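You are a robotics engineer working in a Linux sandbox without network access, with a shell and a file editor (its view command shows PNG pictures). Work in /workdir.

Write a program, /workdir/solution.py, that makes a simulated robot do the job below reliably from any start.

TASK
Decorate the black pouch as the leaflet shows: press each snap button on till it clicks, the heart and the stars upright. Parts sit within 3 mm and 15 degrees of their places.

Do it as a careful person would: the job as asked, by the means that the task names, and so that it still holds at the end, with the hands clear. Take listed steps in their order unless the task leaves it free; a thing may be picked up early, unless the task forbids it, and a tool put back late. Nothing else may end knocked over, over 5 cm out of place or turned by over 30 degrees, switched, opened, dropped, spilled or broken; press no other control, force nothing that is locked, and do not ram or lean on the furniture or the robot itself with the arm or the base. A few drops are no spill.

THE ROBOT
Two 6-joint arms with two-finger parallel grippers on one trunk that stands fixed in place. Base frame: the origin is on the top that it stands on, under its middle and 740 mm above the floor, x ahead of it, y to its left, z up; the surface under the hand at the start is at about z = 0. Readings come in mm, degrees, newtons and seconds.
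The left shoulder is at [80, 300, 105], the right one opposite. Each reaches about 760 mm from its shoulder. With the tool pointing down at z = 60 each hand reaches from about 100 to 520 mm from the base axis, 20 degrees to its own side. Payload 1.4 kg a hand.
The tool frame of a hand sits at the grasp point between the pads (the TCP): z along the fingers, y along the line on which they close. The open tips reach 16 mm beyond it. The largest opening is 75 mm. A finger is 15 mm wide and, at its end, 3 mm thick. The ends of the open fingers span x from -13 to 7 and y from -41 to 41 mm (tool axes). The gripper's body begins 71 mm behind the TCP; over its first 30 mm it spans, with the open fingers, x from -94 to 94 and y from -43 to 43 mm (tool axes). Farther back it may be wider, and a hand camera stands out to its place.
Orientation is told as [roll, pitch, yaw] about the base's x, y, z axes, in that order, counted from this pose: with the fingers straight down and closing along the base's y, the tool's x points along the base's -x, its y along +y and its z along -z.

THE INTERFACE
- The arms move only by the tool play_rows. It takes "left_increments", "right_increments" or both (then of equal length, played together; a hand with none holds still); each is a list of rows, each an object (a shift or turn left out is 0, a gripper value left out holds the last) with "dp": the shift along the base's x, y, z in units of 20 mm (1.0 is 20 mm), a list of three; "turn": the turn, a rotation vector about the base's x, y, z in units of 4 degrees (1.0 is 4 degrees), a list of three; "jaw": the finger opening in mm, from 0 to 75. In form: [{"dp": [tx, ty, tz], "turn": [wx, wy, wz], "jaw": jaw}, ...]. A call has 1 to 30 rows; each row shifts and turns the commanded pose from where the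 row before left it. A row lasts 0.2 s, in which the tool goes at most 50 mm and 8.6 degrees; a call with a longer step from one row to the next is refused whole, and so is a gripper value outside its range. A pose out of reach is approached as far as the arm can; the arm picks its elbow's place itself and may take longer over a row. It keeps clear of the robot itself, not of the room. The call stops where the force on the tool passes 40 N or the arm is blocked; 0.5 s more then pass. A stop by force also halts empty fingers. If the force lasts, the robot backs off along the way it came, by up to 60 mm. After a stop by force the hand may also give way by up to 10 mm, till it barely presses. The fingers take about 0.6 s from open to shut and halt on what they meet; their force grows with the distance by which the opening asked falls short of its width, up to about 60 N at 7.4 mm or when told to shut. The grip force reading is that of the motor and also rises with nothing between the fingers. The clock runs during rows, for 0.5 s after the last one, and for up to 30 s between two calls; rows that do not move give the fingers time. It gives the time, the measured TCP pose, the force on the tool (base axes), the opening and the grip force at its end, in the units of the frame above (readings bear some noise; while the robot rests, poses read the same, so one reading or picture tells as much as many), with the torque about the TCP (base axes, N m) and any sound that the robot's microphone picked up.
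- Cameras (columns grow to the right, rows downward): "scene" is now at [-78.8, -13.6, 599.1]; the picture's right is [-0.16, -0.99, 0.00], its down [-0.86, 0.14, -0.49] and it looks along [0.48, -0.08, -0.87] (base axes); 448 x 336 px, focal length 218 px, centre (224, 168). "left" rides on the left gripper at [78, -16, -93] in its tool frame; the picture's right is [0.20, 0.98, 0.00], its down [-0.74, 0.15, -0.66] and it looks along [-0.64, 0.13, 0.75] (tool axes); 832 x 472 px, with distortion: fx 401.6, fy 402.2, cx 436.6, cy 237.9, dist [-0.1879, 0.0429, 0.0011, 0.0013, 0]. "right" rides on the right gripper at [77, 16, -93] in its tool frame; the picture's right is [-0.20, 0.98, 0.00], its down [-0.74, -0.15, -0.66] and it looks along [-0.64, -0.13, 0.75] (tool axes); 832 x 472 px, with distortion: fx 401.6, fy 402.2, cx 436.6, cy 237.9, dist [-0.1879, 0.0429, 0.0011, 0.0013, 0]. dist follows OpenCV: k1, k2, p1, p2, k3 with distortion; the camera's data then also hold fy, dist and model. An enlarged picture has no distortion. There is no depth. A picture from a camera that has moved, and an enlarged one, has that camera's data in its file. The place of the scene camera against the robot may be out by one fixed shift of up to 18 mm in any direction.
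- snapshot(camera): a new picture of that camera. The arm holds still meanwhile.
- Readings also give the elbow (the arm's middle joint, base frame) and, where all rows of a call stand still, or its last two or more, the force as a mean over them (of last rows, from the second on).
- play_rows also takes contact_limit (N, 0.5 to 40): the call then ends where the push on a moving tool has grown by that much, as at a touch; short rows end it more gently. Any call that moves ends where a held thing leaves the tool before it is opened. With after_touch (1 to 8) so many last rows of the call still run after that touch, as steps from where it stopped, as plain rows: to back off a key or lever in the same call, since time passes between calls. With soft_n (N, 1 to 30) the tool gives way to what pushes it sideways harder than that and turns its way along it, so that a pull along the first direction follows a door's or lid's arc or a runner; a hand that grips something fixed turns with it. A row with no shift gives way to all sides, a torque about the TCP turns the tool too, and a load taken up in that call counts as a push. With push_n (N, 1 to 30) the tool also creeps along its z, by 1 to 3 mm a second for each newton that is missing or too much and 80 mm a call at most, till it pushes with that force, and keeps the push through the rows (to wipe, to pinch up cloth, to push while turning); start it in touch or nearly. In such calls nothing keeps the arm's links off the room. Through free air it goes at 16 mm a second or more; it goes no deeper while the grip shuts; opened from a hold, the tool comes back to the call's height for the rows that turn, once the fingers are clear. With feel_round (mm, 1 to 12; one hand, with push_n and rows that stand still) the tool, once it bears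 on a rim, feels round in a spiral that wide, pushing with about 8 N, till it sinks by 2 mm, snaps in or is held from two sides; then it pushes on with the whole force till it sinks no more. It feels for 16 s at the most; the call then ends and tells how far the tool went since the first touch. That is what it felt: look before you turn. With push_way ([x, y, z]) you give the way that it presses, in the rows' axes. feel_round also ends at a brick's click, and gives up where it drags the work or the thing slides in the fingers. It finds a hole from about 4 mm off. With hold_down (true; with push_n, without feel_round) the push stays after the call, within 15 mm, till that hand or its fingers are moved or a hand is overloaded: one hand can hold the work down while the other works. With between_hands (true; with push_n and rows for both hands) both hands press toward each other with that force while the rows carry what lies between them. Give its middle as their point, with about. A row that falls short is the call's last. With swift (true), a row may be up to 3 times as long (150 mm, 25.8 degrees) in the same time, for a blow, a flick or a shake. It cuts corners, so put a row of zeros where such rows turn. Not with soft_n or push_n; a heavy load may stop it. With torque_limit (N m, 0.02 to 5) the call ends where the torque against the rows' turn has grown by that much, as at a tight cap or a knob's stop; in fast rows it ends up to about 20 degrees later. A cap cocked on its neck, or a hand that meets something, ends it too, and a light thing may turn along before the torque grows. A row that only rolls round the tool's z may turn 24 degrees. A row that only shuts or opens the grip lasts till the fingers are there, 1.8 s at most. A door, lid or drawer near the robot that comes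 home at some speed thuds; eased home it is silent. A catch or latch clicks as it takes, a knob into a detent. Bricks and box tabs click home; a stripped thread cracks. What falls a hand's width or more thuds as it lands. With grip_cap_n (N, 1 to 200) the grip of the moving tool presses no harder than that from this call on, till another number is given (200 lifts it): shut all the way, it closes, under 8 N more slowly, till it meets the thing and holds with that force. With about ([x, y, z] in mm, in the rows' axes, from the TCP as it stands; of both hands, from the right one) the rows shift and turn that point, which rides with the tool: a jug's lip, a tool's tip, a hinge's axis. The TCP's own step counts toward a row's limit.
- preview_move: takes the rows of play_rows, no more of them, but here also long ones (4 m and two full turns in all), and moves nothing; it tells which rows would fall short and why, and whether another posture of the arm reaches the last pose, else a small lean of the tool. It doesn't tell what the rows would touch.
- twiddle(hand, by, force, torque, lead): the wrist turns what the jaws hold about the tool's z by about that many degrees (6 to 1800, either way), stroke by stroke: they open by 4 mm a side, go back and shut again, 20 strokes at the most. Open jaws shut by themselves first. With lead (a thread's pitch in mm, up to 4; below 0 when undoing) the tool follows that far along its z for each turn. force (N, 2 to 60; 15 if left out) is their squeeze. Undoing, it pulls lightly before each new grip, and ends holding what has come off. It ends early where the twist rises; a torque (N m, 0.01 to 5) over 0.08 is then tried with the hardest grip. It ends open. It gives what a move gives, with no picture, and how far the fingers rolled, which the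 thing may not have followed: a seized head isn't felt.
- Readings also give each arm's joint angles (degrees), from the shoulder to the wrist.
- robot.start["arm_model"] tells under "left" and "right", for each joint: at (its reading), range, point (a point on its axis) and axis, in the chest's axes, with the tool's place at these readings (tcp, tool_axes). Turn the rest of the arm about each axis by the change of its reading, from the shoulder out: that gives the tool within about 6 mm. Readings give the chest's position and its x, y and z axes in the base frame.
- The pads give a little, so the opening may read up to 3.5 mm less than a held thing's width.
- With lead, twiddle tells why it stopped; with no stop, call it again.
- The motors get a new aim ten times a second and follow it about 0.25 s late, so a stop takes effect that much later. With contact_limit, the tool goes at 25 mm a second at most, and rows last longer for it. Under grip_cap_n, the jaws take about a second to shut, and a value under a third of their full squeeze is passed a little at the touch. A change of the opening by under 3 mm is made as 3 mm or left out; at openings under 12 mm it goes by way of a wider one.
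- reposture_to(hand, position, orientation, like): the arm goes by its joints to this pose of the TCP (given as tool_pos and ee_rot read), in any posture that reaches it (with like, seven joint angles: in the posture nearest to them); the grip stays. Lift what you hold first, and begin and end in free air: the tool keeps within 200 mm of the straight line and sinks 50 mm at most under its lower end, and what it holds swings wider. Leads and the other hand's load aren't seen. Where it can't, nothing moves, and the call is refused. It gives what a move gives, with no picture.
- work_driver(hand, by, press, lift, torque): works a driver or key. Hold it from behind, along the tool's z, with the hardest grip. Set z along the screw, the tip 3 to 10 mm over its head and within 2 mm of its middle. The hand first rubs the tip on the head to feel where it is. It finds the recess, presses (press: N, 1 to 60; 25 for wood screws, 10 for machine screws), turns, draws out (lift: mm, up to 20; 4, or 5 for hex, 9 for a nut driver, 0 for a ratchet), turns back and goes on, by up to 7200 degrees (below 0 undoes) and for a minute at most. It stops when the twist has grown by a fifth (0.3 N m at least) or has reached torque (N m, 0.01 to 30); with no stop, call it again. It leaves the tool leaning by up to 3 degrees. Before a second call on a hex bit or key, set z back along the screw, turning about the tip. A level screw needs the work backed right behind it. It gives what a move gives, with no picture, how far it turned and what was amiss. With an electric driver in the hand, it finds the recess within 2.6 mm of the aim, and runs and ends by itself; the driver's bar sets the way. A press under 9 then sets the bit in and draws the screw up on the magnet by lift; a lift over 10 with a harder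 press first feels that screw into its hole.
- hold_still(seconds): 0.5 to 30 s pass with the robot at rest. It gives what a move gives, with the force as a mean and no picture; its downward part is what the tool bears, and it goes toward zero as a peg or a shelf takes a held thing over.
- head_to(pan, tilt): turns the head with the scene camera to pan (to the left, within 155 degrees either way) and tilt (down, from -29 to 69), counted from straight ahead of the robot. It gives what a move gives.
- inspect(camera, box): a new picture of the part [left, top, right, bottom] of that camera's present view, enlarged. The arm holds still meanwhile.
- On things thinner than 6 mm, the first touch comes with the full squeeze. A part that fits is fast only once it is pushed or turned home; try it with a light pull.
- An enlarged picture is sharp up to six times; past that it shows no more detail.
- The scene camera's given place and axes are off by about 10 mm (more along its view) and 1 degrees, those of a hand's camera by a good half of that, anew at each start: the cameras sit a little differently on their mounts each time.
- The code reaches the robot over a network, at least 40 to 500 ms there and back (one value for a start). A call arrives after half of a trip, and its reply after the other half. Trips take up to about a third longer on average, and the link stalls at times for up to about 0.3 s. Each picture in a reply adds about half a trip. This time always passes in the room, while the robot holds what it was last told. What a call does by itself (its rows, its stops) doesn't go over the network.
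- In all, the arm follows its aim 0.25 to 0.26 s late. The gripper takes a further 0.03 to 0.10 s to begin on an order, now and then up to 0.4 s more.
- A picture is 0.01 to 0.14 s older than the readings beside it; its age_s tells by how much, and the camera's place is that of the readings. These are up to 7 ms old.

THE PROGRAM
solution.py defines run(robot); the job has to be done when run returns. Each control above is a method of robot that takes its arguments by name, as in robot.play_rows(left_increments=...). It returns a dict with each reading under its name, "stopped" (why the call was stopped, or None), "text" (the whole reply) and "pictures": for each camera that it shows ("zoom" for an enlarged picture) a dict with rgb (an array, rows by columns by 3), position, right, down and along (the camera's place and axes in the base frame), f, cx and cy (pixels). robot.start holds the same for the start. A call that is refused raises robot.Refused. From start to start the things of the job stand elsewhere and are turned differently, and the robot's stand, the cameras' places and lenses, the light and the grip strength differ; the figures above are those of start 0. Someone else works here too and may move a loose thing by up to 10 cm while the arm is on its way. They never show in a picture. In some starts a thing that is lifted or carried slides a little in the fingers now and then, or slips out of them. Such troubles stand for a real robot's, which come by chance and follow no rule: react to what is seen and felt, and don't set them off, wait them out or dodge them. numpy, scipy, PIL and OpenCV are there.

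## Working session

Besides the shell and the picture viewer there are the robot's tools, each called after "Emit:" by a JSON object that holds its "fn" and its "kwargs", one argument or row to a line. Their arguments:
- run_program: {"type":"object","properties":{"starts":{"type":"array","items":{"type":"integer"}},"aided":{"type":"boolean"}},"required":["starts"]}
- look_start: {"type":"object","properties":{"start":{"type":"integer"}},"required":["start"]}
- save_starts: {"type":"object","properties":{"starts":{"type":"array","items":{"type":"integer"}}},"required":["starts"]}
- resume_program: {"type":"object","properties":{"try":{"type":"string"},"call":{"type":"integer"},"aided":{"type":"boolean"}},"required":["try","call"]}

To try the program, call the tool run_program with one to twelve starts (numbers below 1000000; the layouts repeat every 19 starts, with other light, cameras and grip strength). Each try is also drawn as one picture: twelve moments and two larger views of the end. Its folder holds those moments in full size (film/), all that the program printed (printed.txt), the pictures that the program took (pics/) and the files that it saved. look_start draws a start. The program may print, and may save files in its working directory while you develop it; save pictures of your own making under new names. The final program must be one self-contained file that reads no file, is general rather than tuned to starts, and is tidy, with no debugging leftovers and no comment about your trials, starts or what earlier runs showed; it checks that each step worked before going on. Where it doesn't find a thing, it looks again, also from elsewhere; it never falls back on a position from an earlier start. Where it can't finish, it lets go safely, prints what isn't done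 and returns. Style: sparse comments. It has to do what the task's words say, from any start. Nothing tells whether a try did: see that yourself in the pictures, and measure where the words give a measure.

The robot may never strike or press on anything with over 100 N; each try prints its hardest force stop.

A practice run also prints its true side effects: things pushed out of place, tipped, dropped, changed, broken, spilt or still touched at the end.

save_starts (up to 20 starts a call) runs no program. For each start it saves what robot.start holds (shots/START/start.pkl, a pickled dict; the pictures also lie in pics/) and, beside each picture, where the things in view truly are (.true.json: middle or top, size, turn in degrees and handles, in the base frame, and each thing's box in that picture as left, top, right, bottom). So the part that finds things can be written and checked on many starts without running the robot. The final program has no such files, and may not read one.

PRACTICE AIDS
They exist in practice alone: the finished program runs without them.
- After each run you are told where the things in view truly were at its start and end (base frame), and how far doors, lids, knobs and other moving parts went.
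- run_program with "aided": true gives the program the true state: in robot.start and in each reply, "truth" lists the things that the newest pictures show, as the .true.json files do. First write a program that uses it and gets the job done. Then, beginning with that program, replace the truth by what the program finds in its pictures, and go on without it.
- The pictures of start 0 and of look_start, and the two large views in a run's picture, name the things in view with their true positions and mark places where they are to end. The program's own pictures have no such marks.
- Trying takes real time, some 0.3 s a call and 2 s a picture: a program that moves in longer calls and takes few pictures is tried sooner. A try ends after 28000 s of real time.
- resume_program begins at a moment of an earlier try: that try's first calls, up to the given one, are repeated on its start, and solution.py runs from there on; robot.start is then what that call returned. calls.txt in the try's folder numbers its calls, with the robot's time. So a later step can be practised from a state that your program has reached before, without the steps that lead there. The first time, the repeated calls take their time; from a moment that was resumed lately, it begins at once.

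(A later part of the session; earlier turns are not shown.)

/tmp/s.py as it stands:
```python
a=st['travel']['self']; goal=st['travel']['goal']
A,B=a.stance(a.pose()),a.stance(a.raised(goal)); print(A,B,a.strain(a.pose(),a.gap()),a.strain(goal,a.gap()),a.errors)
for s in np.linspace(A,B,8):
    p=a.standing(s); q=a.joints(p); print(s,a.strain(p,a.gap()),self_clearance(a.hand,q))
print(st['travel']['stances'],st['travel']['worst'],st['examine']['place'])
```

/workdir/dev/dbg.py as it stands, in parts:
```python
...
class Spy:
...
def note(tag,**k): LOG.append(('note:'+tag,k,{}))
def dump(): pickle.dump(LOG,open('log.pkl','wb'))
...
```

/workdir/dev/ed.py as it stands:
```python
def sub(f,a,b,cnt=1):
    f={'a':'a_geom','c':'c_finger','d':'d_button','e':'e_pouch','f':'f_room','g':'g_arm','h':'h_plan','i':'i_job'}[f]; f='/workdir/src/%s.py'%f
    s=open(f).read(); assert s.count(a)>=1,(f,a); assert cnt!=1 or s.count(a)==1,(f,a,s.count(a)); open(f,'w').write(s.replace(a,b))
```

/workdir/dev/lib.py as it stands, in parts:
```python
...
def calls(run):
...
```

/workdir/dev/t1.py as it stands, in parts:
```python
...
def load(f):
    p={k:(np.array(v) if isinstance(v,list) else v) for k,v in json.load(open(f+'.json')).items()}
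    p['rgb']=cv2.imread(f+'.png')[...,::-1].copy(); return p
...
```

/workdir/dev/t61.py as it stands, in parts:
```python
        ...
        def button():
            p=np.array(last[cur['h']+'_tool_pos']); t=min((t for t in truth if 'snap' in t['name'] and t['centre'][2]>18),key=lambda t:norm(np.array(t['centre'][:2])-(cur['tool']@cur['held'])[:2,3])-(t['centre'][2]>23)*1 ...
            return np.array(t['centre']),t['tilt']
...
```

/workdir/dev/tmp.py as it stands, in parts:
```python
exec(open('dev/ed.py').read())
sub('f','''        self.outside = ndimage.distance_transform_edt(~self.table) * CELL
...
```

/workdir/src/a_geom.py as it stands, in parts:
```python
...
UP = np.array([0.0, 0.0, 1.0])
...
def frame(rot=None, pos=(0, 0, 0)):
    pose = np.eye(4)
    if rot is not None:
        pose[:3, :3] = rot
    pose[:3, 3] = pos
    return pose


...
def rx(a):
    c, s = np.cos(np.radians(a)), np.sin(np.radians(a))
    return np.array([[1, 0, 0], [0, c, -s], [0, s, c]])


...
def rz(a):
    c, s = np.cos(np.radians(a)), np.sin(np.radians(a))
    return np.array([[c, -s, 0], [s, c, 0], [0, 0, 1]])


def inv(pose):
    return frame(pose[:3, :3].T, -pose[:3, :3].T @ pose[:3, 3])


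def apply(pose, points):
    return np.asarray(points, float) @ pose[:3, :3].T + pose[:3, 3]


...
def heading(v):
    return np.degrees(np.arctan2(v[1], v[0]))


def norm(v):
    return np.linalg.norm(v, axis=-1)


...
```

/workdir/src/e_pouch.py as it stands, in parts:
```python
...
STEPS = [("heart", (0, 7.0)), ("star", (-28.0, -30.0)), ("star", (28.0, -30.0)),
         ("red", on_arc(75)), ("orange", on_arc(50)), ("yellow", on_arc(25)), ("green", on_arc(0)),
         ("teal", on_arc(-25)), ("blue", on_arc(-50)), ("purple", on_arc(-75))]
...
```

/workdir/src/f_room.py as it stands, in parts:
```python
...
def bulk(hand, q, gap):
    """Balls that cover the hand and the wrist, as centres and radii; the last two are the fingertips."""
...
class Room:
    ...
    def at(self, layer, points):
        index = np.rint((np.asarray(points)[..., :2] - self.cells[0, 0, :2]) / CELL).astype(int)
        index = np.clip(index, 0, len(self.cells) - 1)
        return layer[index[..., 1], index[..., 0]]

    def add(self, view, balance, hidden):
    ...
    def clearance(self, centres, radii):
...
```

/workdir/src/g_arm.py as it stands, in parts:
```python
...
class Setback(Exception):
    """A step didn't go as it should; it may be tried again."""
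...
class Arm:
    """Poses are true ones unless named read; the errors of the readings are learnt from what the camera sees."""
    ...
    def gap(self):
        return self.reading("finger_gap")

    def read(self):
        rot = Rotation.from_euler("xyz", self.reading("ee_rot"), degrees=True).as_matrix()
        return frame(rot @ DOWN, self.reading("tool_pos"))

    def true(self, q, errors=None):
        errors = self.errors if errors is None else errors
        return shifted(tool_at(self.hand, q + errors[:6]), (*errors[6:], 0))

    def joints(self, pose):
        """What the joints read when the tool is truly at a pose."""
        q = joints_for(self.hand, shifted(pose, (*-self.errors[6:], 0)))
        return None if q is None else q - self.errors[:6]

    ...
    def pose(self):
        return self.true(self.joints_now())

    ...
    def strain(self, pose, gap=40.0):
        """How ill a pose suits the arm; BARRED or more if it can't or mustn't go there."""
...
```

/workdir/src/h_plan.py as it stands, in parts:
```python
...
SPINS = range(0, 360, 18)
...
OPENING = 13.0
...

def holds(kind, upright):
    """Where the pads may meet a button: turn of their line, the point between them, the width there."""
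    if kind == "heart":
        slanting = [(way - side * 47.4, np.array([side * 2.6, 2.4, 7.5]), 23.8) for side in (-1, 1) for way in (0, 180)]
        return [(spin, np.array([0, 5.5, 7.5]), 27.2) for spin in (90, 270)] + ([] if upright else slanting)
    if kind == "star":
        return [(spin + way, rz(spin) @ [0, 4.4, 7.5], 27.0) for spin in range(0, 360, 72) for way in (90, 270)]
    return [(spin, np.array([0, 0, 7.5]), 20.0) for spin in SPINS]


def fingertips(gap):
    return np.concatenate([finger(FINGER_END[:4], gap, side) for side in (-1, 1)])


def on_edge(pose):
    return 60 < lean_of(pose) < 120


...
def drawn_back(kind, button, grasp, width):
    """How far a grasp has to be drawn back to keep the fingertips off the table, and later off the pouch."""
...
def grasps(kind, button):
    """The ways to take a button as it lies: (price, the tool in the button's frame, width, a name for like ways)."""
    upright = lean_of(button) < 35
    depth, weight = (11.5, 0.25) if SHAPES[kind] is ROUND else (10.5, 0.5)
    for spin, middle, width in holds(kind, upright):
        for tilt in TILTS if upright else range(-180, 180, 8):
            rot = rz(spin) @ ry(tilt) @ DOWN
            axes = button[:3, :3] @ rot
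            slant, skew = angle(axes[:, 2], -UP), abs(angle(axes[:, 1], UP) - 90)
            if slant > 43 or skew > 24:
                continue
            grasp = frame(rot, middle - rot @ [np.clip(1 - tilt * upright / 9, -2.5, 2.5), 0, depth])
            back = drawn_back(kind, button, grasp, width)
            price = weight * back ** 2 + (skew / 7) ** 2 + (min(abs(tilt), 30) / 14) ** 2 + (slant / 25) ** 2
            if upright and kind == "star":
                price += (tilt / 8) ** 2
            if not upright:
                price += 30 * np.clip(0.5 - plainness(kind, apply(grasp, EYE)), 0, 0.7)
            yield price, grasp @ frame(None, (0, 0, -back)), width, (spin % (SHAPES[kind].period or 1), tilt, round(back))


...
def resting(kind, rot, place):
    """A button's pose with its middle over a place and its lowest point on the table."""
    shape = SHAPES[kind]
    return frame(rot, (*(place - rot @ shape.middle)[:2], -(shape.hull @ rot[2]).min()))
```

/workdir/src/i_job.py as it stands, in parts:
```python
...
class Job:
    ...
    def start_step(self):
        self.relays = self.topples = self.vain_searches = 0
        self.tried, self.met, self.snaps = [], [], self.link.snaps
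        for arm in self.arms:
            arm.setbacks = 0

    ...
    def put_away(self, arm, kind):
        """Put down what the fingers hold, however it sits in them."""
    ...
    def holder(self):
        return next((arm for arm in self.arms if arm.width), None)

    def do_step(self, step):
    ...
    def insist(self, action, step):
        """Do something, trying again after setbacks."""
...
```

```bash
cd /workdir && cat > dev/t82.py <<'E'
exec(open('dev/lib.py').read())
run,what=sys.argv[1],sys.argv[2]; last=None
for n,name,k,r,pic in calls(run):
    for t in r.get('truth') or []:
        if what in t['name']:
            p=np.r_[t['centre'],t.get('tilt',0)]
            if last is None or norm(p-last)>3: print(n,p.round(0),end=' | '); last=p
print()
E
python dev/t82.py runs/038_start71 heart; python dev/rep.py runs/038_start71 120 175 grasp,relay,measure,fit,shut,setback; python dev/t82.py runs/038_start68 heart;  python dev/t82.py runs/038_start75 heart; python dev/rep.py runs/038_start68 56 135 grasp,relay,fit,shut,setback; python dev/rep.py runs/038_start77 60 160 grasp,relay,fit,shut,setback
```

```text
4 [ 175. -424.    7.   18.] | 73 [ 174. -422.   19.   18.] | 75 [ 174. -423.   50.   18.] | 76 [188. -25.  49.  23.] | 77 [148.  -8.   7. 180.] | 137 [146. -10.  17. 179.] | 139 [146.  -9.  49. 179.] | 140 [113.  81.  53. 140.] | 142 [113.  83.  19. 140.] | 144 [104.  83.   7. 180.] | 
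120 measure l heart 0.84 ('[159.6 -11.4 10]', 179)
120 grasp r 90.6 tilt 140 q [67 -12 147 6 9 10]
128 measure r heart 0.87 ('[153.8 -8.7 14.5]', 178)
128 grasp r 106.8 tilt 180 q [72 21 104 54 2 7]
131 fit 0.94 d [0.9 -0.7 -2.7] [-0.7 -1.2 -0.5] at [2.6 2.5 31.1] gap 36.4
133 fit 0.93 d [0.8 -0.3 -1] [2.1 1.4 1.1] at [2.2 4.2 12.2] gap 36.4
136 shut [1.4 1.1 -1.2] 23.1
138 fit 0.85 d [-3.6 0.4 3.5] [-3 0.5 -1.1] at [-1.4 3 13.6] gap 23.1
138 relay heart r cost 72.9 lean 178 -> 137 [125 79 18]
141 fit 0.89 d [-0.1 0.1 0] [0.4 0.5 0.5] at [-1 3.2 13] gap 23.1
155 measure l heart 0.57 ('[83.6 -23 22.8]', 165)
158 measure l heart 0.51 ('[90.4 -26.8 3.7]', 175)
166 measure r heart 0.56 ('[207.3 -185.7 6]', 170)
169 measure r heart 0.54 ('[210.8 -189.1 5.6]', 169)
172 measure r heart 0.58 ('[213.2 -187.1 4.4]', 168)
1 [138.  98.   7.  18.] | 39 [138.  98.  18.  18.] | 41 [138.  97.  52.  18.] | 42 [216.  52.  53.  28.] | 43 [296.  29.   7. 180.] | 
6 [ 261. -487.    7.   18.] | 110 [ 260. -485.   18.   18.] | 112 [ 260. -485.   57.   18.] | 113 [ 81. -89.  55.  17.] | 114 [142.  25.   7. 180.] | 170 [141.  22.   7. 180.] | 200 [146.  20.   7. 180.] | 208 [149.  25.   7. 180.] | 
56 grasp l 91.4 tilt 140 q [-59 30 93 67 36 109]
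59 fit 0.72 d [1.8 -0.3 -4.8] [2 -0.6 2.2] at [1.3 -3.6 32.3] gap 36.7
63 fit 0.74 d [-1 0.8 2.9] [-1.3 -0.4 -0.7] at [3.2 -4.7 27.9] gap 36.7
63 setback 0 the left hand has met something
81 grasp r 101.5 tilt 140 q [72 47 77 69 -34 66]
106 grasp r 85.8 tilt 140 q [75 22 122 21 -36 113]
111 fit 0.9 d [3.4 -2.2 -5.1] [0.1 1.7 0.5] at [10.2 -4.1 37.7] gap 40.0
111 setback 0 the right hand has met something
127 grasp r 115.6 tilt 140 q [74 22 122 21 -36 113]
131 fit 0.9 d [4.2 -0.4 -3.8] [0.3 1.9 1] at [7.8 0.2 37] gap 40.0
134 fit 0.9 d [-0.4 -0.2 -0.7] [-1.1 4.2 -0.8] at [1.8 -0.2 36.2] gap 40.0
134 setback 0 the right hand has met something
63 grasp l 88.6 tilt 140 q [-60 -9 144 8 -15 -21]
66 fit 0.72 d [-2.4 -0.8 -0.6] [0.6 -1.5 -1.7] at [-0.1 -3.5 35.1] gap 37.1
68 fit 0.74 d [5.6 -1.9 -7.5] [3.5 0.7 2] at [6.5 -4.9 8.4] gap 37.1
70 fit 0.76 d [-1.2 1.7 1.9] [1.6 -0.4 1.9] at [-1.9 -2.9 18] gap 37.1
73 shut [-2.4 1 0.9] 0.0
75 setback 0 the fingers didn't shut on the heart button
95 grasp r 89.6 tilt 140 q [60 -8 145 4 14 16]
98 fit 0.87 d [-2.2 2.5 -0.7] [0.5 0.6 0] at [0.9 5.2 34.8] gap 37.1
101 fit 0.86 d [2.3 0.9 -3.1] [5 0.3 4.6] at [3.5 4.1 12.6] gap 37.1
103 fit 0.86 d [-0.2 1.4 -0.4] [5.3 0 3.9] at [2 5.5 16.3] gap 37.1
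105 fit 0.86 d [1.1 1.5 -1.5] [5 0.3 4.3] at [3.2 5.2 15.3] gap 37.1
108 fit 0.83 d [2.1 1.4 -3] [4.4 0.2 4] at [2.2 5 13.4] gap 37.1
108 setback 0 the fingers don't get round the heart button
125 grasp r 94.5 tilt 140 q [60 -9 145 5 13 16]
128 fit 0.88 d [-1.4 1.6 -0.2] [0.2 0.6 0.2] at [0.4 6.7 35.5] gap 37.1
130 fit 0.83 d [0.3 1.2 -0.7] [5.3 -0.2 4.3] at [-0.7 4.8 16] gap 37.1
133 fit 0.84 d [1.9 1.1 -3] [5.4 0.3 4.8] at [3.2 4.5 12.6] gap 37.1
135 fit 0.86 d [0.4 2.5 -1.3] [5.5 0.1 4.6] at [2 5.3 14.9] gap 37.1
138 fit 0.8 d [2.6 1.4 -3.4] [4.8 0.5 4.3] at [3.2 4.9 13.6] gap 37.1
138 setback 0 the fingers don't get round the heart button
155 grasp r 107.8 tilt 140 q [75 -4 140 9 -23 -30]
158 fit 0.83 d [-3.1 -0.1 -4.3] [-0.3 -0.4 0.1] at [3.5 -1.7 28.3] gap 40.0
160 fit 0.83 d [0.4 0.9 -0.5] [0.1 0.2 0] at [5 0.4 12.3] gap 40.0
```

```bash
cd /workdir && sed -n 140,330p src/d_button.py; cat dev/show.py
```

```text
def heart_ring(width, height, lift):
    t = np.linspace(0, 2 * np.pi, 2000)
    curve = np.c_[-width * np.sin(t) ** 3, height * (13 * np.cos(t) - 5 * np.cos(2 * t) - 2 * np.cos(3 * t) - np.cos(4 * t)) / 16]
    length = np.r_[0, np.cumsum(norm(np.diff(curve, axis=0)))]
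    at = np.arange(80) * length[-1] / 80
    return np.c_[np.interp(at, length, curve[:, 0]), np.interp(at, length, curve[:, 1]) + lift, np.zeros(80)]


def heart_shapes():
    """The heart as its pink face shows it, and as its metal back does."""
    body, face = heart_ring(13.6, 13.6, 2.1), heart_ring(12.95, 12.75, 2.5)
    shapes = (Shape([(rings(body, [(1, STUD), (1, 11.0)]), 0), (rings(face, [(1, 10.5), (0.91, 13.5)]), 1)], 360, body),
              Shape([(rings(body, [(1, STUD), (1, STUD + 0.3)]), 1)], 360, body))
    for shape in shapes:
        shape.smooth = np.abs(wrap(np.arange(80), 40)) > 2
    return shapes


ROUND, STAR = round_shape(), star_shape()
HEART, HEART_BACK = heart_shapes()
SHAPES = {**dict.fromkeys(COLOURS, ROUND), "star": STAR, "heart": HEART}


def shape_seen(kind, pose):
    """The shape that a button at a pose in the camera's frame shows."""
    return HEART_BACK if kind == "heart" and inv(pose)[2, 3] < 0 else SHAPES[kind]


def contrasts(view, kind, shape):
    """Images in which a shape may stand out from what is round it."""
    return [chroma_map(view, kind)] + [sign * cv2.GaussianBlur(view.grey, (0, 0), 0.8) for sign in (1, -1) if shape is HEART_BACK]


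def stud_side(view, pose, known=False):
    """A star has the same outline from both sides; gives its pose with the stud where the picture shows it.
    A known pose is turned over only by a plain view."""
    def colours(at, points):
        return np.log(view.sample(view.rgb, view.project(apply(at, points))[None])[0] + 12)

    stud = rings(circle(16), [(r, z) for r in (0.8, 1.6, 2.4) for z in (0.5, 1.5, 2.5)]).reshape(-1, 3)
    facing = unit(inv(pose)[:3, 3] - STAR.middle)[2]
    both = pose, pose @ frame(ry(180), (0, 0, 17.15))
    near, far = both if facing < 0 else both[::-1]
    middle, face = (np.median(colours(near, points) @ [1, 0, -1]) for points in (stud, circle(24) * 5.8 + 4 * UP))
    if face > (0.25 if abs(facing) > 0.35 else 0.5) and abs(facing) > 0.3:
        return near if middle < 0.45 * face else far
    if known:
        return pose
    glint, other = (colours(at, stud).mean(1).std() for at in (near, far))
    return near if glint > (other if abs(facing) < 0.3 else 0.22) else far


def lying_turns(shape, tipped):
    """Ways in which a button may lie on the table."""
    spins = np.arange(0, shape.period or 1, 12)
    if shape is HEART_BACK:
        return [rz(spin) @ rx(180) for spin in spins]
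    if not tipped:
        return [rz(spin) @ rx(-HEART_LEAN * (shape is HEART)) for spin in spins]
    turns = [lean @ rz(spin) for lean in (np.eye(3), rx(180), *(turn(20 * way) for way in circle(10))) for spin in spins]
    turns += [rz(a) @ rx(90) @ rz(spin) for a in range(0, 360, 15) for spin in spins[::6 if shape is STAR else 3]]
    return turns + [rz(a) @ rx(lean) @ rz(spin) for lean in (45, 65, 135) for a in range(0, 360, 30) for spin in spins[::3]]


def lean_of(pose):
    return angle(pose[:3, 2], UP)


def unsteady(pose):
    """A doubt about a pose in which a button rests only if it leans on something."""
    return 0.1 * (35 < lean_of(pose) < 72 or 112 < lean_of(pose) < 160)


class Blob:
    """A patch of one colour in a picture, to be compared with a shape."""
    SIZE = 72

    def __init__(self, view, mask, depth):
        self.view = view
        self.middle = np.array([columns.mean(), rows.mean()])
        self.scale = self.SIZE / 54 * depth / view.f[0] / norm(view.rays(self.middle))
        self.low = self.middle - self.SIZE / 2 / self.scale
        self.pixels = grid((35.5, 35.5), (35.5, 35.5), 1, 0)[..., :2] / self.scale + self.low
        self.mask = view.sample(mask.astype(np.float32), self.pixels) > 0.5
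        self.hidden = ~view.shows(self.pixels, 0)

    def draw(self, shape, pose):
        return (shape.draw(self.view, pose, self.low, self.scale, self.SIZE) > 0) & ~self.hidden

    def overlap(self, shape, pose):
        drawn = self.draw(shape, pose)
        return (drawn & self.mask).sum() / max(1, (drawn | (self.mask & ~self.hidden)).sum())

    def centred(self, shape, pose):
        """The pose shifted so that the shape's picture has the blob's middle."""
        rows, columns = np.nonzero(self.draw(shape, pose))
        if len(rows) < 10:
            return pose
        off = np.diff(self.view.rays([np.array([columns.mean(), rows.mean()]) / self.scale + self.low, self.middle]), axis=0)[0]
        return shifted(pose, off * pose[2, 3])


def fit_button(view, image, shape, pose, spread, fingers=None, reaches=(1.5, 1.0, 0.6, 0.5), search=3.0):
    """Fit a shape to a chroma map. fingers is the tool in the camera's frame and its opening."""
    about = frame(None, shape.middle)

    def outline(at):
        at = at @ inv(about)
        points, normals = shape.outline(view, at)
        free = np.ones(len(points), bool)
        if fingers:
            free = ~behind_fingers(view, *fingers, view.project(apply(at, points)), 0.8 * view.f[0] / at[2, 3])
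        return points[free] - shape.middle, normals[free]

    pose = pose @ about
    spread = np.r_[spread[:5], spread[5] if shape.period else 0.01]
    points, normals = outline(pose)
    if len(points) < 12:
        return pose @ inv(about), 0.0
    scale = view.f[0] / pose[2, 3]
    shifts = grid((0, 0), (search, search), 0.4, 0).reshape(-1, 1, 3)
    pixels = view.project(apply(pose, points)) + shifts[..., :2] * scale
    steps = view.sample(image, pixels - 0.6 * scale * normals) - view.sample(image, pixels + 0.6 * scale * normals)
    best = (np.sign(steps) * np.sqrt(np.abs(steps))).mean(1).argmax()
    least = max(4.0, 0.08 * np.percentile(steps[best], 80))
    pose, share = fit_outline(view, image, shifted(pose, shifts[best, 0]), outline, reaches, spread, least)
    return pose @ inv(about), share


def measure_button(view, image, mask, shape, camera, floor=0.0, tipped=False):
    """The pose (in the camera's frame) of the button that a mask shows, and how well it fits, up to 1."""
    place = on_plane(camera, view.rays([columns.mean(), rows.mean()]), floor + 10)
    blob = Blob(view, mask, apply(inv(camera), place)[2])
    guesses = []
    for rot in lying_turns(shape, tipped):
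        pose = blob.centred(shape, inv(camera) @ frame(rot, place - rot @ shape.middle))
        guesses.append((blob.overlap(shape, pose) - unsteady(camera @ pose), pose))
    fits = []
    for _, pose in sorted(guesses, key=lambda guess: -guess[0])[:8 if tipped else 5]:
        pose, share = fit_button(view, image, shape, pose, [8, 8, 8, *(3 * [7] if tipped else [2, 2, 6])], reaches=(3, 2, 1.5, 1, 0.6, 0.5), search=1.6)
        fits.append((0.5 * share + 0.5 * blob.overlap(shape, pose) - unsteady(camera @ pose), pose))
    quality, pose = max(fits, key=lambda fit: fit[0])
    return pose, quality


def patches(image, close):
    """The labels of a colour map's patches, gaps of close pixels bridged, and the largest ones' labels."""
    solid = image.astype(np.uint8)
    size = 2 * int(close / 2) + 1
    joined = cv2.dilate(solid, cv2.getStructuringElement(cv2.MORPH_ELLIPSE, (size, size)))
    count, labels = cv2.connectedComponents(joined)
    labels *= solid
    areas = np.bincount(labels.ravel(), minlength=count)
    return labels, [k for k in 1 + np.argsort(-areas[1:])[:60] if areas[k] > 5]


def colour_spots(view, camera, image, height):
    """Place, area and breadth (mm, across the line of sight) of each patch, were it at that height."""
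    labels, largest = patches(image, 1.5 * view.f[0] / camera[2, 3] + 1)
    boxes = ndimage.find_objects(labels)
    for k in largest:
        rows, columns = boxes[k - 1]
        pixels = np.argwhere(labels[rows, columns] == k)[:, ::-1] + [columns.start, rows.start]
        rays = view.rays(pixels.mean(0) + [(0, 0), (1, 0), (0, 1)])
        place = on_plane(camera, rays[0], height)
        if norm(place - camera[:3, 3]) < 1300:
            axes = (unit(rays[1:]) - unit(rays[0])) * norm(place - camera[:3, 3])
            yield place, len(pixels) * norm(np.cross(*axes)), 2 * norm((pixels - pixels.mean(0)) @ axes).max()


def spot_buttons(view, camera, balance):
    """What may be buttons, as kind, place, likeness in size and the share of mat around it."""
    hues, tint = hue_map(view, balance), tints(view, balance)
    mat = mat_map(tint).astype(np.float32)
    # Face down, a button shows its metal back, and a round one a crescent of its colour.
    maps = [([kind], image, 1.0) for kind in COLOURS for image in colour_maps(hues, kind)] + [(COLOURS, metal_map(tint), 0.24)]
    for kinds, image, weight in maps:
        for place, size, breadth in colour_spots(view, camera, image, 10):
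            crescent = weight == 1 and SHAPES[kinds[0]] is ROUND and size > 14 and 14 < breadth < 26
            if crescent or (40 < size < 750 and breadth < 46):
                around = view.project(apply(inv(camera), place * [1, 1, 0] + circle(24) * 30))
                likeness = max(weight * np.exp(-0.5 * (np.log(size / 300) / 0.7) ** 2), 0.29 * crescent)
                yield from ((kind, place, likeness, view.sample(mat, around[None]).mean()) for kind in kinds)
exec(open('dev/lib.py').read())
ns=[int(a) for a in sys.argv[2].split(',')]; size=int(sys.argv[3]) if len(sys.argv)>3 else 260; ims=[]
for n,name,k,r,pic in calls(sys.argv[1]):
    if n in ns and name in('note:fit','note:measure'):
        v=View(pic); pose=k['pose']
        if pose is None: ims.append(cv2.resize(v.rgb[:,179:653,::-1].astype(np.uint8),(size,size))); continue
        pts,_=shape_seen(k['kind'],pose).outline(v,pose); c=v.project(apply(pose,(0,0,8)))
        ims.append(overlay(v,apply(pose,pts),size,c,24*v.f[0]/pose[2,3],text='%d %s %.2f'%(n,k['kind'],k['q'])))
sheet(ims,min(len(ims),1400//size))
```

```bash
cd /workdir && cat > dev/t83.py <<'E'
exec(open('dev/lib.py').read())
import re
seen={}
for run in sorted(glob.glob('runs/0[2-3]*_start*')):
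    s=int(run.split('start')[1])
    try: L=pickle.load(open(run+'/log.pkl','rb'))
    except Exception: continue
    if not any(n=='note:snapped' for n,k,r in L): continue
    base=[]
    for f in glob.glob(f'shots/{s%19}/pics/*.true.json'): base+=json.load(open(f))['things']
    n=0; known=[(t['name'],np.array(t['centre'])) for t in base]; out=[]; first=True; tm=0; prev={}
    for name,k,r in L:
        if name.startswith('note'): continue
        n+=1; tm=r.get('time',tm)
        for t in r.get('truth') or []:
            if t['name'] in('leather pouch','heart snap button','leaflet'):
                c=np.array(t['centre']); key=t['name']+(str(c[1]<-600) if t['name']=='leaflet' else '')
                p=prev.get(key)
                if p is not None and norm((c-p)[:2])>15 and abs(c[2]-p[2])<2 and (t['name']!='heart snap button' or (c[2]<9 and first)): out.append('%s@%d/%.0fs %s->%s'%(t['name'][:7],n,tm,p[:2].round(),c[:2].round()))
                if t['name']=='heart snap button' and c[2]>12: first=False
                prev[key]=c
    seen.setdefault(s,[]).extend(o for o in out if not seen.get(s))
print(len(seen),'starts')
for s,o in sorted(seen.items()):
    if o: print(s,o[:3])
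E
python dev/t83.py 2>&1 | cut -c1-220
```

```text
76 starts
1 ['leather@18/37s [338. 126.]->[334.  96.]']
9 ['leather@21/39s [305.  60.]->[303.  86.]']
16 ['leaflet@301/532s [ 570. -159.]->[ 565. -272.]']
18 ['leather@21/44s [ 262. -156.]->[ 226. -115.]']
36 ['leather@20/35s [315. -95.]->[ 258. -114.]']
59 ['leather@16/36s [255. 210.]->[312. 173.]']
60 ['leather@25/46s [275.  86.]->[302.  71.]']
72 ['heart s@37/72s [ 164. -235.]->[ 169. -153.]']
79 ['leather@19/37s [275.  86.]->[305.  90.]']
```

```bash
cd /workdir && for r in runs/*_start16; do echo $r; python dev/t82.py $r leaflet 2>/dev/null | cut -c1-300; done
```

```text
runs/022_start16
1 [ 570. -159.  133.    0.] | 300 [ 565. -272.  133.    0.] | 
runs/023_start16
runs/024_start16
runs/025_start16
runs/026_start16
runs/028_start16
1 [ 570. -159.  133.    0.] | 
runs/032_start16
runs/034_start16
1 [ 570. -159.  133.    0.] | 
```

```bash
cd /workdir && cat dev/replay.py; cat src/f_room.py; python dev/t82.py runs/038_start78 heart; python dev/t82.py runs/038_start78 leaflet | cut -c1-200
```

```text
"replay a run offline with its own solution.py; on the n-th call or a Setback matching text, drop into a snippet"
import sys,pickle
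run,snippet=sys.argv[1],sys.argv[2]
src=open(run+'/solution.py').read()
G={'__name__':'x'}; exec(compile(src,run+'/solution.py','exec'),G)
L=[e for e in pickle.load(open(run+'/log.pkl','rb')) if not e[0].startswith('note')]
class Done(BaseException): pass
class Fake:
    Refused=type('Refused',(Exception,),{}); start=L[0][2]; n=0
    def __getattr__(s,name):
        def f(**k):
            Fake.n+=1
            if Fake.n>=len(L) or Fake.n==G.get('STOP_AT'): hook(); raise Done()
            assert L[Fake.n][0]==name,(Fake.n,name,L[Fake.n][0])
            if 'refused' in L[Fake.n][2]: raise Fake.Refused(L[Fake.n][2]['refused'])
            return dict(L[Fake.n][2])
        return f
def hook():
    f=sys._getframe(1); st={}
    while f:
        st.setdefault(f.f_code.co_name,f.f_locals); f=f.f_back
    print(Fake.n,list(st)); G['st']=st; G['L']=L; G['TROUBLES']=(G['Setback'],); exec(open(snippet).read() if snippet.endswith('.py') else snippet,G)
G['dump']=lambda:None
when=sys.argv[3]
if when.isdigit(): G['STOP_AT']=int(when)
else:
    def init(s,*a):
        Exception.__init__(s,*a)
        if when in str(a[0]) and Fake.n>=int(sys.argv[4] if len(sys.argv)>4 else 0): hook(); raise Done()
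    G['Setback'].__init__=init
try: G['run'](Fake())
except Done: pass


# ---------------------------------------------------------------- the table, and what the arms must keep clear of

JOINT_RANGE = {"left": np.array([(-173, 148), (-88, 118), (2, 175), (-88, 88), (-88, 88), (-118, 118)]),
               "right": np.array([(-148, 173), (-88, 118), (2, 175), (-88, 88), (-88, 88), (-118, 118)])}
LEAFLET_HALF, LEAFLET_DEPTH, LEAFLET_TOP, LEAFLET_LEAN = 210.0, 193.0, 265.0, np.radians(20)
HAND_BALLS = np.array([(-79, 28, -87, 16), (-79, -28, -87, 16), (-5, 28, -87, 16), (-5, -28, -87, 16),
                       (-44, 0, -108, 38), (-44, 0, -155, 38), (-40, 0, -55, 18)], float)
GUARD_BALLS = np.array([(85, -19, -119, 17), (-36, 0, -155, 37), (-71, 45, -65, 25), (-71, -45, -65, 25),
                        (-8, 48, -60, 23), (-8, -48, -60, 23), (0, 39, -2, 12), (0, -39, -2, 12)], float)
POLE = [([(8, 0, 81), (-121, 0, 371)], 23), ([(0, 0, 29), (-6, 0, 35)], 52)]
CELL = 5.0


def bulk(hand, q, gap):
    """Balls that cover the hand and the wrist, as centres and radii; the last two are the fingertips."""
    _, _, wrist, root, tool = links(hand, q)
    balls = np.r_[HAND_BALLS, [(78, -16 * SIDE[hand], -93, 20), (-12, gap / 2 + 6, -35, 18), (-12, -gap / 2 - 6, -35, 18),
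                               (0, gap / 2, 8, 9), (0, -gap / 2, 8, 9)]]
    motor = root + 58 * rz(q[0]) @ ry(q[1:4].sum() - 180)[:, 0]
    return np.r_[[wrist, motor], apply(tool, balls[:, :3])], np.r_[45, 35, balls[:, 3]]


def from_rod(points, a, b):
    t = np.clip((points - a) @ (b - a) / ((b - a) @ (b - a)), 0, 1)
    return norm(points - a - t[:, None] * (b - a))


def self_clearance(hand, q):
    """The room between a hand and the robot's own parts, as far as the arm insists on it."""
    shoulder, elbow, wrist, root, tool = links(hand, q)
    motor = root + rz(q[0]) @ ry(q[1:4].sum() - 180) @ [80, 0, -7]
    centres = np.r_[apply(tool, GUARD_BALLS[:, :3] * [1, SIDE[hand], 1]), [motor], np.linspace(wrist, elbow, 6)[:4]]
    radii = np.r_[GUARD_BALLS[:, 3], 27, 56, 39, 39, 39]
    plates = [(foot(side) + [(0, -71, 42), (0, 71, 42)], 41) for side in SIDE]
    gaps = [from_rod(centres, *np.array(ends)) - radii - r for ends, r in plates + POLE]
    return min(np.min(gaps), (from_rod(centres, shoulder, elbow) - radii - 45)[:-4].min())


def skeleton(hand, q):
    """Balls that cover a whole arm."""
    shoulder, elbow, wrist, root, _ = links(hand, q)
    centres, radii = bulk(hand, q, 75)
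    rods = np.r_[np.linspace(foot(hand), shoulder, 4), np.linspace(shoulder, elbow, 9), np.linspace(elbow, wrist, 9), [root]]
    return np.r_[rods, centres], np.r_[np.full(len(rods), 48.0), radii]


def robot_mask(view, joints):
    """The pixels of a scene picture that the arms and the camera's pole may cover."""
    mask = np.zeros(view.grey.shape, np.uint8)
    parts = [(np.linspace((0, 0, 0), (-95, 0, 380), 16), np.r_[42, np.full(15, 16.0)])]
    for hand, q in joints.items():
        parts += [skeleton(hand, q), (foot(hand) + np.outer([-70, -35, 35, 70], (0, 1, 0)), np.full(4, 40.0))]
    for centres, radii in parts:
        for point, radius in zip(apply(inv(view.pose), centres), radii):
            if point[2] > 80:
                middle = np.clip(view.project(point), -9999, 9999).astype(int).tolist()
                cv2.circle(mask, middle, int((radius + 16) * view.f[0] * norm(point) / point[2] ** 2), 1, -1)
    return mask > 0


class Room:
    """A map of the table from the scene camera, with the leaflet and the wall behind it."""

    def __init__(self):
        self.cells = grid((250, 0), (900, 900), CELL, 0)
        self.seen, self.mat, self.pale, self.dark = np.zeros((4, *self.cells.shape[:2]), bool)
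        self.table = np.ones_like(self.mat)
        self.open = self.wide_open = self.outside = np.zeros(self.mat.shape)
        self.leaflet = self.wall = None

    def at(self, layer, points):
        index = np.rint((np.asarray(points)[..., :2] - self.cells[0, 0, :2]) / CELL).astype(int)
        index = np.clip(index, 0, len(self.cells) - 1)
        return layer[index[..., 1], index[..., 0]]

    def add(self, view, balance, hidden):
        local = apply(inv(view.pose), self.cells)
        pixels = view.project(local)
        tint = tints(view, balance)
        mat = mat_map(tint)
        level = tint[2] - np.median(tint[2][mat] if mat.any() else tint[2])
        seen = view.shows(pixels) & (local[..., 2] > 50) & (view.sample(hidden.astype(np.float32), pixels) == 0)
        pale = ~mat & (level > -0.7) & (np.abs(tint[0] + 0.2) < 0.13)
        self.seen |= seen
        for layer, image in ((self.mat, mat), (self.pale, pale), (self.dark, level < -0.85)):
            layer[seen] = view.sample(image.astype(np.float32), pixels)[seen] > 0.5
        large = ndimage.binary_opening(self.seen & ~self.mat, np.ones((9, 9)))
        self.open = ndimage.distance_transform_edt(self.mat) * CELL
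        self.wide_open = ndimage.distance_transform_edt(~large) * CELL

    def find_bounds(self):
        """Find the mat's outline, then the leaflet's foot within it, then the wall and the mat's other edges."""
        solid = cv2.morphologyEx(self.mat.astype(np.uint8), cv2.MORPH_OPEN, np.ones((7, 7)))
        count, labels = cv2.connectedComponents(cv2.dilate(solid, np.ones((25, 25))))
        if count < 2:
            return False
        solid = (solid > 0) & (labels == 1 + np.bincount(labels[solid > 0])[1:].argmax())
        hull = cv2.convexHull(cv2.findNonZero(solid.astype(np.uint8)))
        self.table = cv2.fillConvexPoly(np.zeros(solid.shape, np.uint8), hull, 1) > 0
        inner = ndimage.distance_transform_edt(self.table) * CELL > 45
        level = np.select([self.pale, self.mat, self.seen], [1, -1, -0.5], 0).astype(np.float32)
        best = 0.25, None
        for way in np.arange(-90, 90.1, 1.5):
            points = grid((450, 0), (350, 800), CELL, 0) @ rz(way).T
            strip = cv2.blur(self.at(level, points), (3, int(2 * LEAFLET_HALF / CELL) + 1))
            step = (strip[:, 4:] - strip[:, :-4]) / 2 * self.at(inner, points[:, 2:-2])
            k = np.unravel_index(step.argmax(), step.shape)
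            if step[k] > best[0]:
                best = step[k], frame(rz(way), points[:, 2:-2][k])
        if best[1] is None:
            return False
        self.leaflet = best[1]
        ways = [self.leaflet[:3, :3] @ rz(a)[:, 0] for a in np.arange(-16, 16.1, 1)]
        depths = [self.cells[solid] @ way for way in ways]
        k = np.argmax([(depth > depth.max() - 15).sum() for depth in depths])
        self.wall = ways[k], max(depths[k].max(), self.leaflet[:3, 3] @ ways[k] + LEAFLET_DEPTH)
        level = (self.cells @ rz(heading(ways[k])))[..., :2]
        self.outside = np.maximum(level - level[solid].max(0), level[solid].min(0) - level).max(-1)
        return True

    def clearance(self, centres, radii):
        if self.leaflet is None:
            return np.inf
        x, y, z = apply(inv(self.leaflet), centres).T
        face = (np.abs(x - LEAFLET_DEPTH / 2) - LEAFLET_DEPTH / 2) * np.cos(LEAFLET_LEAN) + z * np.sin(LEAFLET_LEAN)
        gaps = np.c_[face, np.abs(y) - LEAFLET_HALF - 10, z - LEAFLET_TOP]
        leaflet = norm(np.maximum(gaps, 0)) + np.minimum(gaps.max(1), 0)
        return (np.minimum(leaflet, self.wall[1] - 15 - centres @ self.wall[0]) - radii).min()

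    def open_table(self, place):
        """Whether a place that a camera sees is on the mat, and not a picture on the leaflet."""
        if self.leaflet is None:
            return True
        x, y, _ = apply(inv(self.leaflet), place)
        pictured = x > 0 and abs(y) < LEAFLET_HALF + 5 + 0.45 * x
        return place @ self.wall[0] < self.wall[1] and self.at(self.outside, place) < 30 and not pictured

    def dark_places(self):
        """Where the pouch may be, the likeliest first."""
        share = cv2.blur((self.dark & self.table).astype(np.float32), (21, 21))
        share = cv2.GaussianBlur(share, (0, 0), 5)
        top = (share == ndimage.maximum_filter(share, 25)) & (share > 0.25)
        return [place for place in self.cells[top][np.argsort(-share[top])] if self.open_table(place)][:4]
1 [154.  15.   7.  18.] | 37 [153.  17.  18.  17.] | 39 [154.  16.  49.  17.] | 40 [370. 310.  63.  46.] | 41 [399. 306.   7.  18.] | 
1 [520. 243. 133.   0.] | 1 [ 444. -715.  133.    0.] | 2 [520. 243. 133.   0.] | 
```

```bash
cd /workdir && cat > dev/s_ng.py <<'E'
job=st['fetch']['self']; button=st['fetch']['button']; kind=st['fetch']['kind']
print('leaflet',job.room.leaflet[:3,3].round(),heading(job.room.leaflet[:3,0]),'button',button[:3,3].round(),heading(button[:3,0]))
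for arm in job.arms:
    for price,grasp,width,name in grasps(kind,button):
        tool=button@grasp; q=arm.joints(tool)
        if q is None: continue
        c,r=bulk(arm.hand,q+arm.errors[:6],width+OPENING); c[:,:2]+=arm.errors[6:]
        print(arm.hand,name,'price %.0f strain %.0f back %.0f clear %.0f open %.0f'%(price,arm.strain(tool,width+OPENING),arm.strain(tool@frame(None,(0,0,-26)),width+OPENING),job.room.clearance(c,r),job.room.at(job.room.wide_open,apply(tool,fingertips(width+OPENING))).min()),q.round())
E
python dev/replay.py runs/038_start78 dev/s_ng.py "no hand can" 2>&1 | cut -c1-200 | tail -40
```

```text
drop
45 ['init', 'fetch', 'do_step', '<lambda>', 'insist', 'decorate', 'run', '<module>']
leaflet [422. 252.   0.] 3.0000000000000004 button [408. 318.  -1.] -10.101264097232832
left (90, 0, 3) price 4 strain 155 back 145 clear -48 open 0 [ 17.  31.  95.  63. -16.  63.]
left (90, -9, 2) price 3 strain 142 back 134 clear -38 open 0 [14. 27. 99. 59. -9. 68.]
left (90, 9, 3) price 5 strain 165 back 137 clear -46 open 0 [ 20.  37.  91.  68. -24.  58.]
left (90, -18, 2) price 3 strain 132 back 123 clear -28 open 0 [ 10.  23. 102.  56.  -0.  72.]
left (90, 18, 2) price 7 strain 185 back 141 clear -46 open 0 [ 22.  43.  86.  73. -30.  53.]
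left (90, -27, 2) price 7 strain 123 back 114 clear -19 open 0 [  5.  20. 105.  53.   8.  76.]
left (90, -35, 3) price 9 strain 120 back 110 clear -16 open 0 [  1.  19. 106.  52.  16.  80.]
left (90, -42, 3) price 10 strain 119 back 109 clear -15 open 0 [ -2.  18. 108.  51.  23.  83.]
left (270, 0, 3) price 5 strain 124 back 118 clear -20 open 0 [   5.   22.  102.   61.  -18. -104.]
left (270, -9, 3) price 7 strain 133 back 128 clear -29 open 0 [   9.   25.   99.   66.  -26. -110.]
left (270, 9, 2) price 3 strain 120 back 112 clear -16 open 0 [  0.  20. 105.  57.  -9. -99.]
left (270, -18, 4) price 10 strain 100 back 103 clear -38 open 0 [  13.   30.   94.   73.  -33. -116.]
left (270, 18, 1) price 3 strain 120 back 112 clear -16 open 0 [ -4.  19. 108.  54.  -0. -94.]
left (270, 27, 2) price 5 strain 120 back 111 clear -16 open 0 [ -9.  19. 109.  52.   9. -90.]
left (270, 35, 2) price 6 strain 120 back 110 clear -16 open 0 [-13.  21. 110.  50.  17. -86.]
left (270, 42, 2) price 7 strain 120 back 110 clear -16 open 0 [-16.  23. 110.  50.  23. -82.]
```

```bash
cd /workdir && cat > /tmp/p.py <<'E'
exec(open('dev/ed.py').read())
sub('h','''def holds(kind, upright):
    """Where the pads may meet a button: turn of their line, the point between them, the width there."""
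    if kind == "heart":
        slanting = [(way - side * 47.4, np.array([side * 2.6, 2.4, 7.5]), 23.8) for side in (-1, 1) for way in (0, 180)]
        return [(spin, np.array([0, 5.5, 7.5]), 27.2) for spin in (90, 270)] + ([] if upright else slanting)
    if kind == "star":
        return [(spin + way, rz(spin) @ [0, 4.4, 7.5], 27.0) for spin in range(0, 360, 72) for way in (90, 270)]
    return [(spin, np.array([0, 0, 7.5]), 20.0) for spin in SPINS]
''','''def holds(kind, upright):
    """Where the pads may meet a button: a price, the turn of their line, the point between them, the width there."""
    if kind == "heart":
        slanting = [(45 * upright, way - side * 47.4, np.array([side * 2.6, 2.4, 7.5]), 23.8) for side in (-1, 1) for way in (0, 180)]
        return [(0, spin, np.array([0, 5.5, 7.5]), 27.2) for spin in (90, 270)] + slanting
    if kind == "star":
        return [(0, spin + way, rz(spin) @ [0, 4.4, 7.5], 27.0) for spin in range(0, 360, 72) for way in (90, 270)]
    return [(0, spin, np.array([0, 0, 7.5]), 20.0) for spin in SPINS]
''')
sub('h','''    for spin, middle, width in holds(kind, upright):''','''    for least, spin, middle, width in holds(kind, upright):''')
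sub('h','''            grasp = frame(rot, middle - rot @ [np.clip(1 - tilt * upright / 9, -2.5, 2.5), 0, depth])
            back = drawn_back(kind, button, grasp, width)
            price = weight * back ** 2''','''            # On a flat button, slanting fingers reach lowest with one corner of their ends.
            corner = np.clip(1 - tilt / 9, -2.5, 2.5) if upright else np.clip(1 - 7 * axes[2, 0] * (not on_edge(button)), -2.5, 4.5)
            grasp = frame(rot, middle - rot @ [corner, 0, depth])
            back = drawn_back(kind, button, grasp, width)
            price = least + weight * back ** 2''')
E
python /tmp/p.py && grep -n "holds(" src/*.py && cat > dev/t84.py <<'E'
exec(open('dev/lib.py').read())
for kind in ('star','heart','red'):
    b=resting(kind,rx(180),np.zeros(3))
    for price,g,w,name in sorted(grasps(kind,b),key=lambda t:t[0]):
        if abs(name[1]) in(140,148) and name[0] in (18,90,54,0):
            tool=b@g; print(kind,name,round(price,1),'mid in tool',apply(inv(tool)@b,(0,0,7.5)).round(1),'tips',apply(tool,fingertips(w))[:,2].round(1)[:4])
E
python dev/t84.py | sort -u | head -30; sed -n 1,30p src/c_finger.py
```

```text
src/h_plan.py:11:def holds(kind, upright):
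src/h_plan.py:58:    for least, spin, middle, width in holds(kind, upright):
heart (90, -140, 2) 8.5 mid in tool [-6.7 -0.   8.6] tips [9.9 9.2 3.  2.3]
heart (90, -148, 2) 7.9 mid in tool [-7.2 -0.   9.4] tips [8.7 8.  3.  2.3]
heart (90, 140, 3) 20.5 mid in tool [ 0.3 -0.  16.7] tips [3.  2.3 9.9 9.2]
heart (90, 148, 3) 16.8 mid in tool [-0.2 -0.  16. ] tips [3.  2.3 8.7 8. ]
red (0, -140, 0) 28.2 mid in tool [-2.5  0.  11.5] tips [11.7 11.   4.8  4.1]
red (0, -140, 0) 28.2 mid in tool [-2.5 -0.  11.5] tips [11.7 11.   4.8  4.1]
red (0, -148, 0) 27.2 mid in tool [-2.5  0.  11.5] tips [10.3  9.6  4.6  3.9]
red (0, -148, 0) 27.2 mid in tool [-2.5 -0.  11.5] tips [10.3  9.6  4.6  3.9]
red (0, 140, 0) 15.0 mid in tool [ 4.5  0.  11.5] tips [ 4.   3.3 10.9 10.3]
red (0, 140, 0) 15.0 mid in tool [ 4.5 -0.  11.5] tips [ 4.   3.3 10.9 10.3]
red (0, 148, 0) 18.0 mid in tool [ 4.5  0.  11.5] tips [4.  3.3 9.7 9. ]
red (0, 148, 0) 18.0 mid in tool [ 4.5 -0.  11.5] tips [4.  3.3 9.7 9. ]
star (18, -140, 1) 7.7 mid in tool [-5.9  0.   8.7] tips [9.1 8.4 2.2 1.5]
star (18, -140, 1) 7.7 mid in tool [-5.9 -0.   8.7] tips [9.1 8.4 2.2 1.5]
star (18, -148, 1) 7.0 mid in tool [-6.2  0.   9.4] tips [7.9 7.2 2.2 1.5]
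star (18, -148, 1) 7.0 mid in tool [-6.2 -0.   9.4] tips [7.9 7.2 2.2 1.5]
star (18, 140, 2) 16.7 mid in tool [ 1.1  0.  15.3] tips [2.2 1.5 9.1 8.4]
star (18, 140, 2) 16.7 mid in tool [ 1.1 -0.  15.3] tips [2.2 1.5 9.1 8.4]
star (18, 148, 2) 12.0 mid in tool [ 0.8  0.  14.8] tips [2.2 1.5 7.9 7.2]
star (18, 148, 2) 12.0 mid in tool [ 0.8 -0.  14.8] tips [2.2 1.5 7.9 7.2]
star (54, -140, 1) 7.7 mid in tool [ 0.9  0.  14.3] tips [9.1 8.4 2.2 1.5]
star (54, -140, 1) 7.7 mid in tool [ 0.9 -0.  14.3] tips [9.1 8.4 2.2 1.5]
star (54, -148, 1) 7.0 mid in tool [ 1.2  0.  14.1] tips [7.9 7.2 2.2 1.5]
star (54, 140, 2) 16.2 mid in tool [7.9 0.  9.7] tips [2.2 1.5 9.1 8.4]
star (54, 148, 2) 11.2 mid in tool [ 8.2  0.  10.2] tips [2.2 1.5 7.9 7.2]

# ---------------------------------------------------------------- the fingers (x, outward from the pad, z in the tool's frame)

TIP = 16.0
FINGER_END = np.array([(7, 0, 15.05), (7, 2.86, 15.9), (-3.8, 0, 15.05), (-3.8, 2.86, 15.9),
                       (7, 0, 0), (7, 5.6, 0), (-17.6, 0, 0), (-17.6, 5.6, 0)])
FINGER_ROOT = np.array([(7.5, 0, -9), (7.5, 8, -9), (8, 0, -45), (8, 28, -45), (-40, 0, -20), (-40, 12, -20)], float)


def finger(corners, gap, side):
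    return (corners + [0, gap / 2, 0]) * [1, side, 1]


def hull_of(pixels):
    return cv2.convexHull(pixels.astype(np.float32), returnPoints=False)[:, 0]


def finger_outline(view, tool, gap, sides=(-1, 1)):
    points, normals = [], []
    for side in sides:
        corners = finger(FINGER_END, gap, side)
        pixels = view.project(apply(tool, corners))
        hull = hull_of(pixels)
        for a, b in zip(hull, np.roll(hull, -1)):
            if max(corners[a, 2], corners[b, 2]) > 1:
                t = np.linspace(0.25, 0.75, 5) if abs(corners[a, 1] - corners[b, 1]) > 1 > abs(
                    corners[a, 2] - corners[b, 2]) else np.linspace(0.1, 0.9, 14)
                way = unit(pixels[b] - pixels[a])
                out = np.array([way[1], -way[0]])
                points.append(corners[a] + t[:, None] * (corners[b] - corners[a]))
```

```bash
cd /workdir && cat > dev/e15.py <<'E'
TROUBLES=(Exception,)
_run=run
def run(robot):
    robot=Spy(robot)
    seed=int(abs(robot.start['left_tool_pos'][2])*10+abs(robot.start['right_tool_pos'][0])*10); rng=np.random.default_rng(seed)
    done=set(); cur=[0]; armed=[None]
    _take,_play=Job.take,Arm.play
    def take(s,arm,kind,*a):
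        _take(s,arm,kind,*a)
        if cur[0] not in done: armed[0]=kind
    def play(arm,rows,**o):
        if armed[0] and arm.width and not o and len(rows)>=6 and arm.pose()[2,3]>45:
            done.add(cur[0]); k=int(rng.integers(0,min(len(rows),27)-2)); rows=[dict(r) for r in rows[:k+3]]; rows[k]['jaw']=arm.gap()+6
            note('drop',kind=armed[0]); armed[0]=None
            try: _play(arm,rows+[{}])
            except Setback: pass
            raise Setback('dropped on purpose')
        return _play(arm,rows,**o)
    def decorate(s):
        s.insist(s.begin,0)
        for step in (0,1,2,3):
            cur[0]=step; s.start_step()
            try: s.insist(lambda: s.do_step(step),step)
            except Setback as e:
                print('GAVE UP',step,str(e)[-60:])
                if s.holder(): s.put_away(s.holder(),STEPS[step][0])
        print('seated',list(s.seated))
    Job.take,Arm.play,Job.decorate=take,play,decorate
    Job.finish=lambda s:None
    try: _run(robot)
    finally: dump()
E
python dev/build.py e15
```

```text
undefined place in top
2259 lines
```

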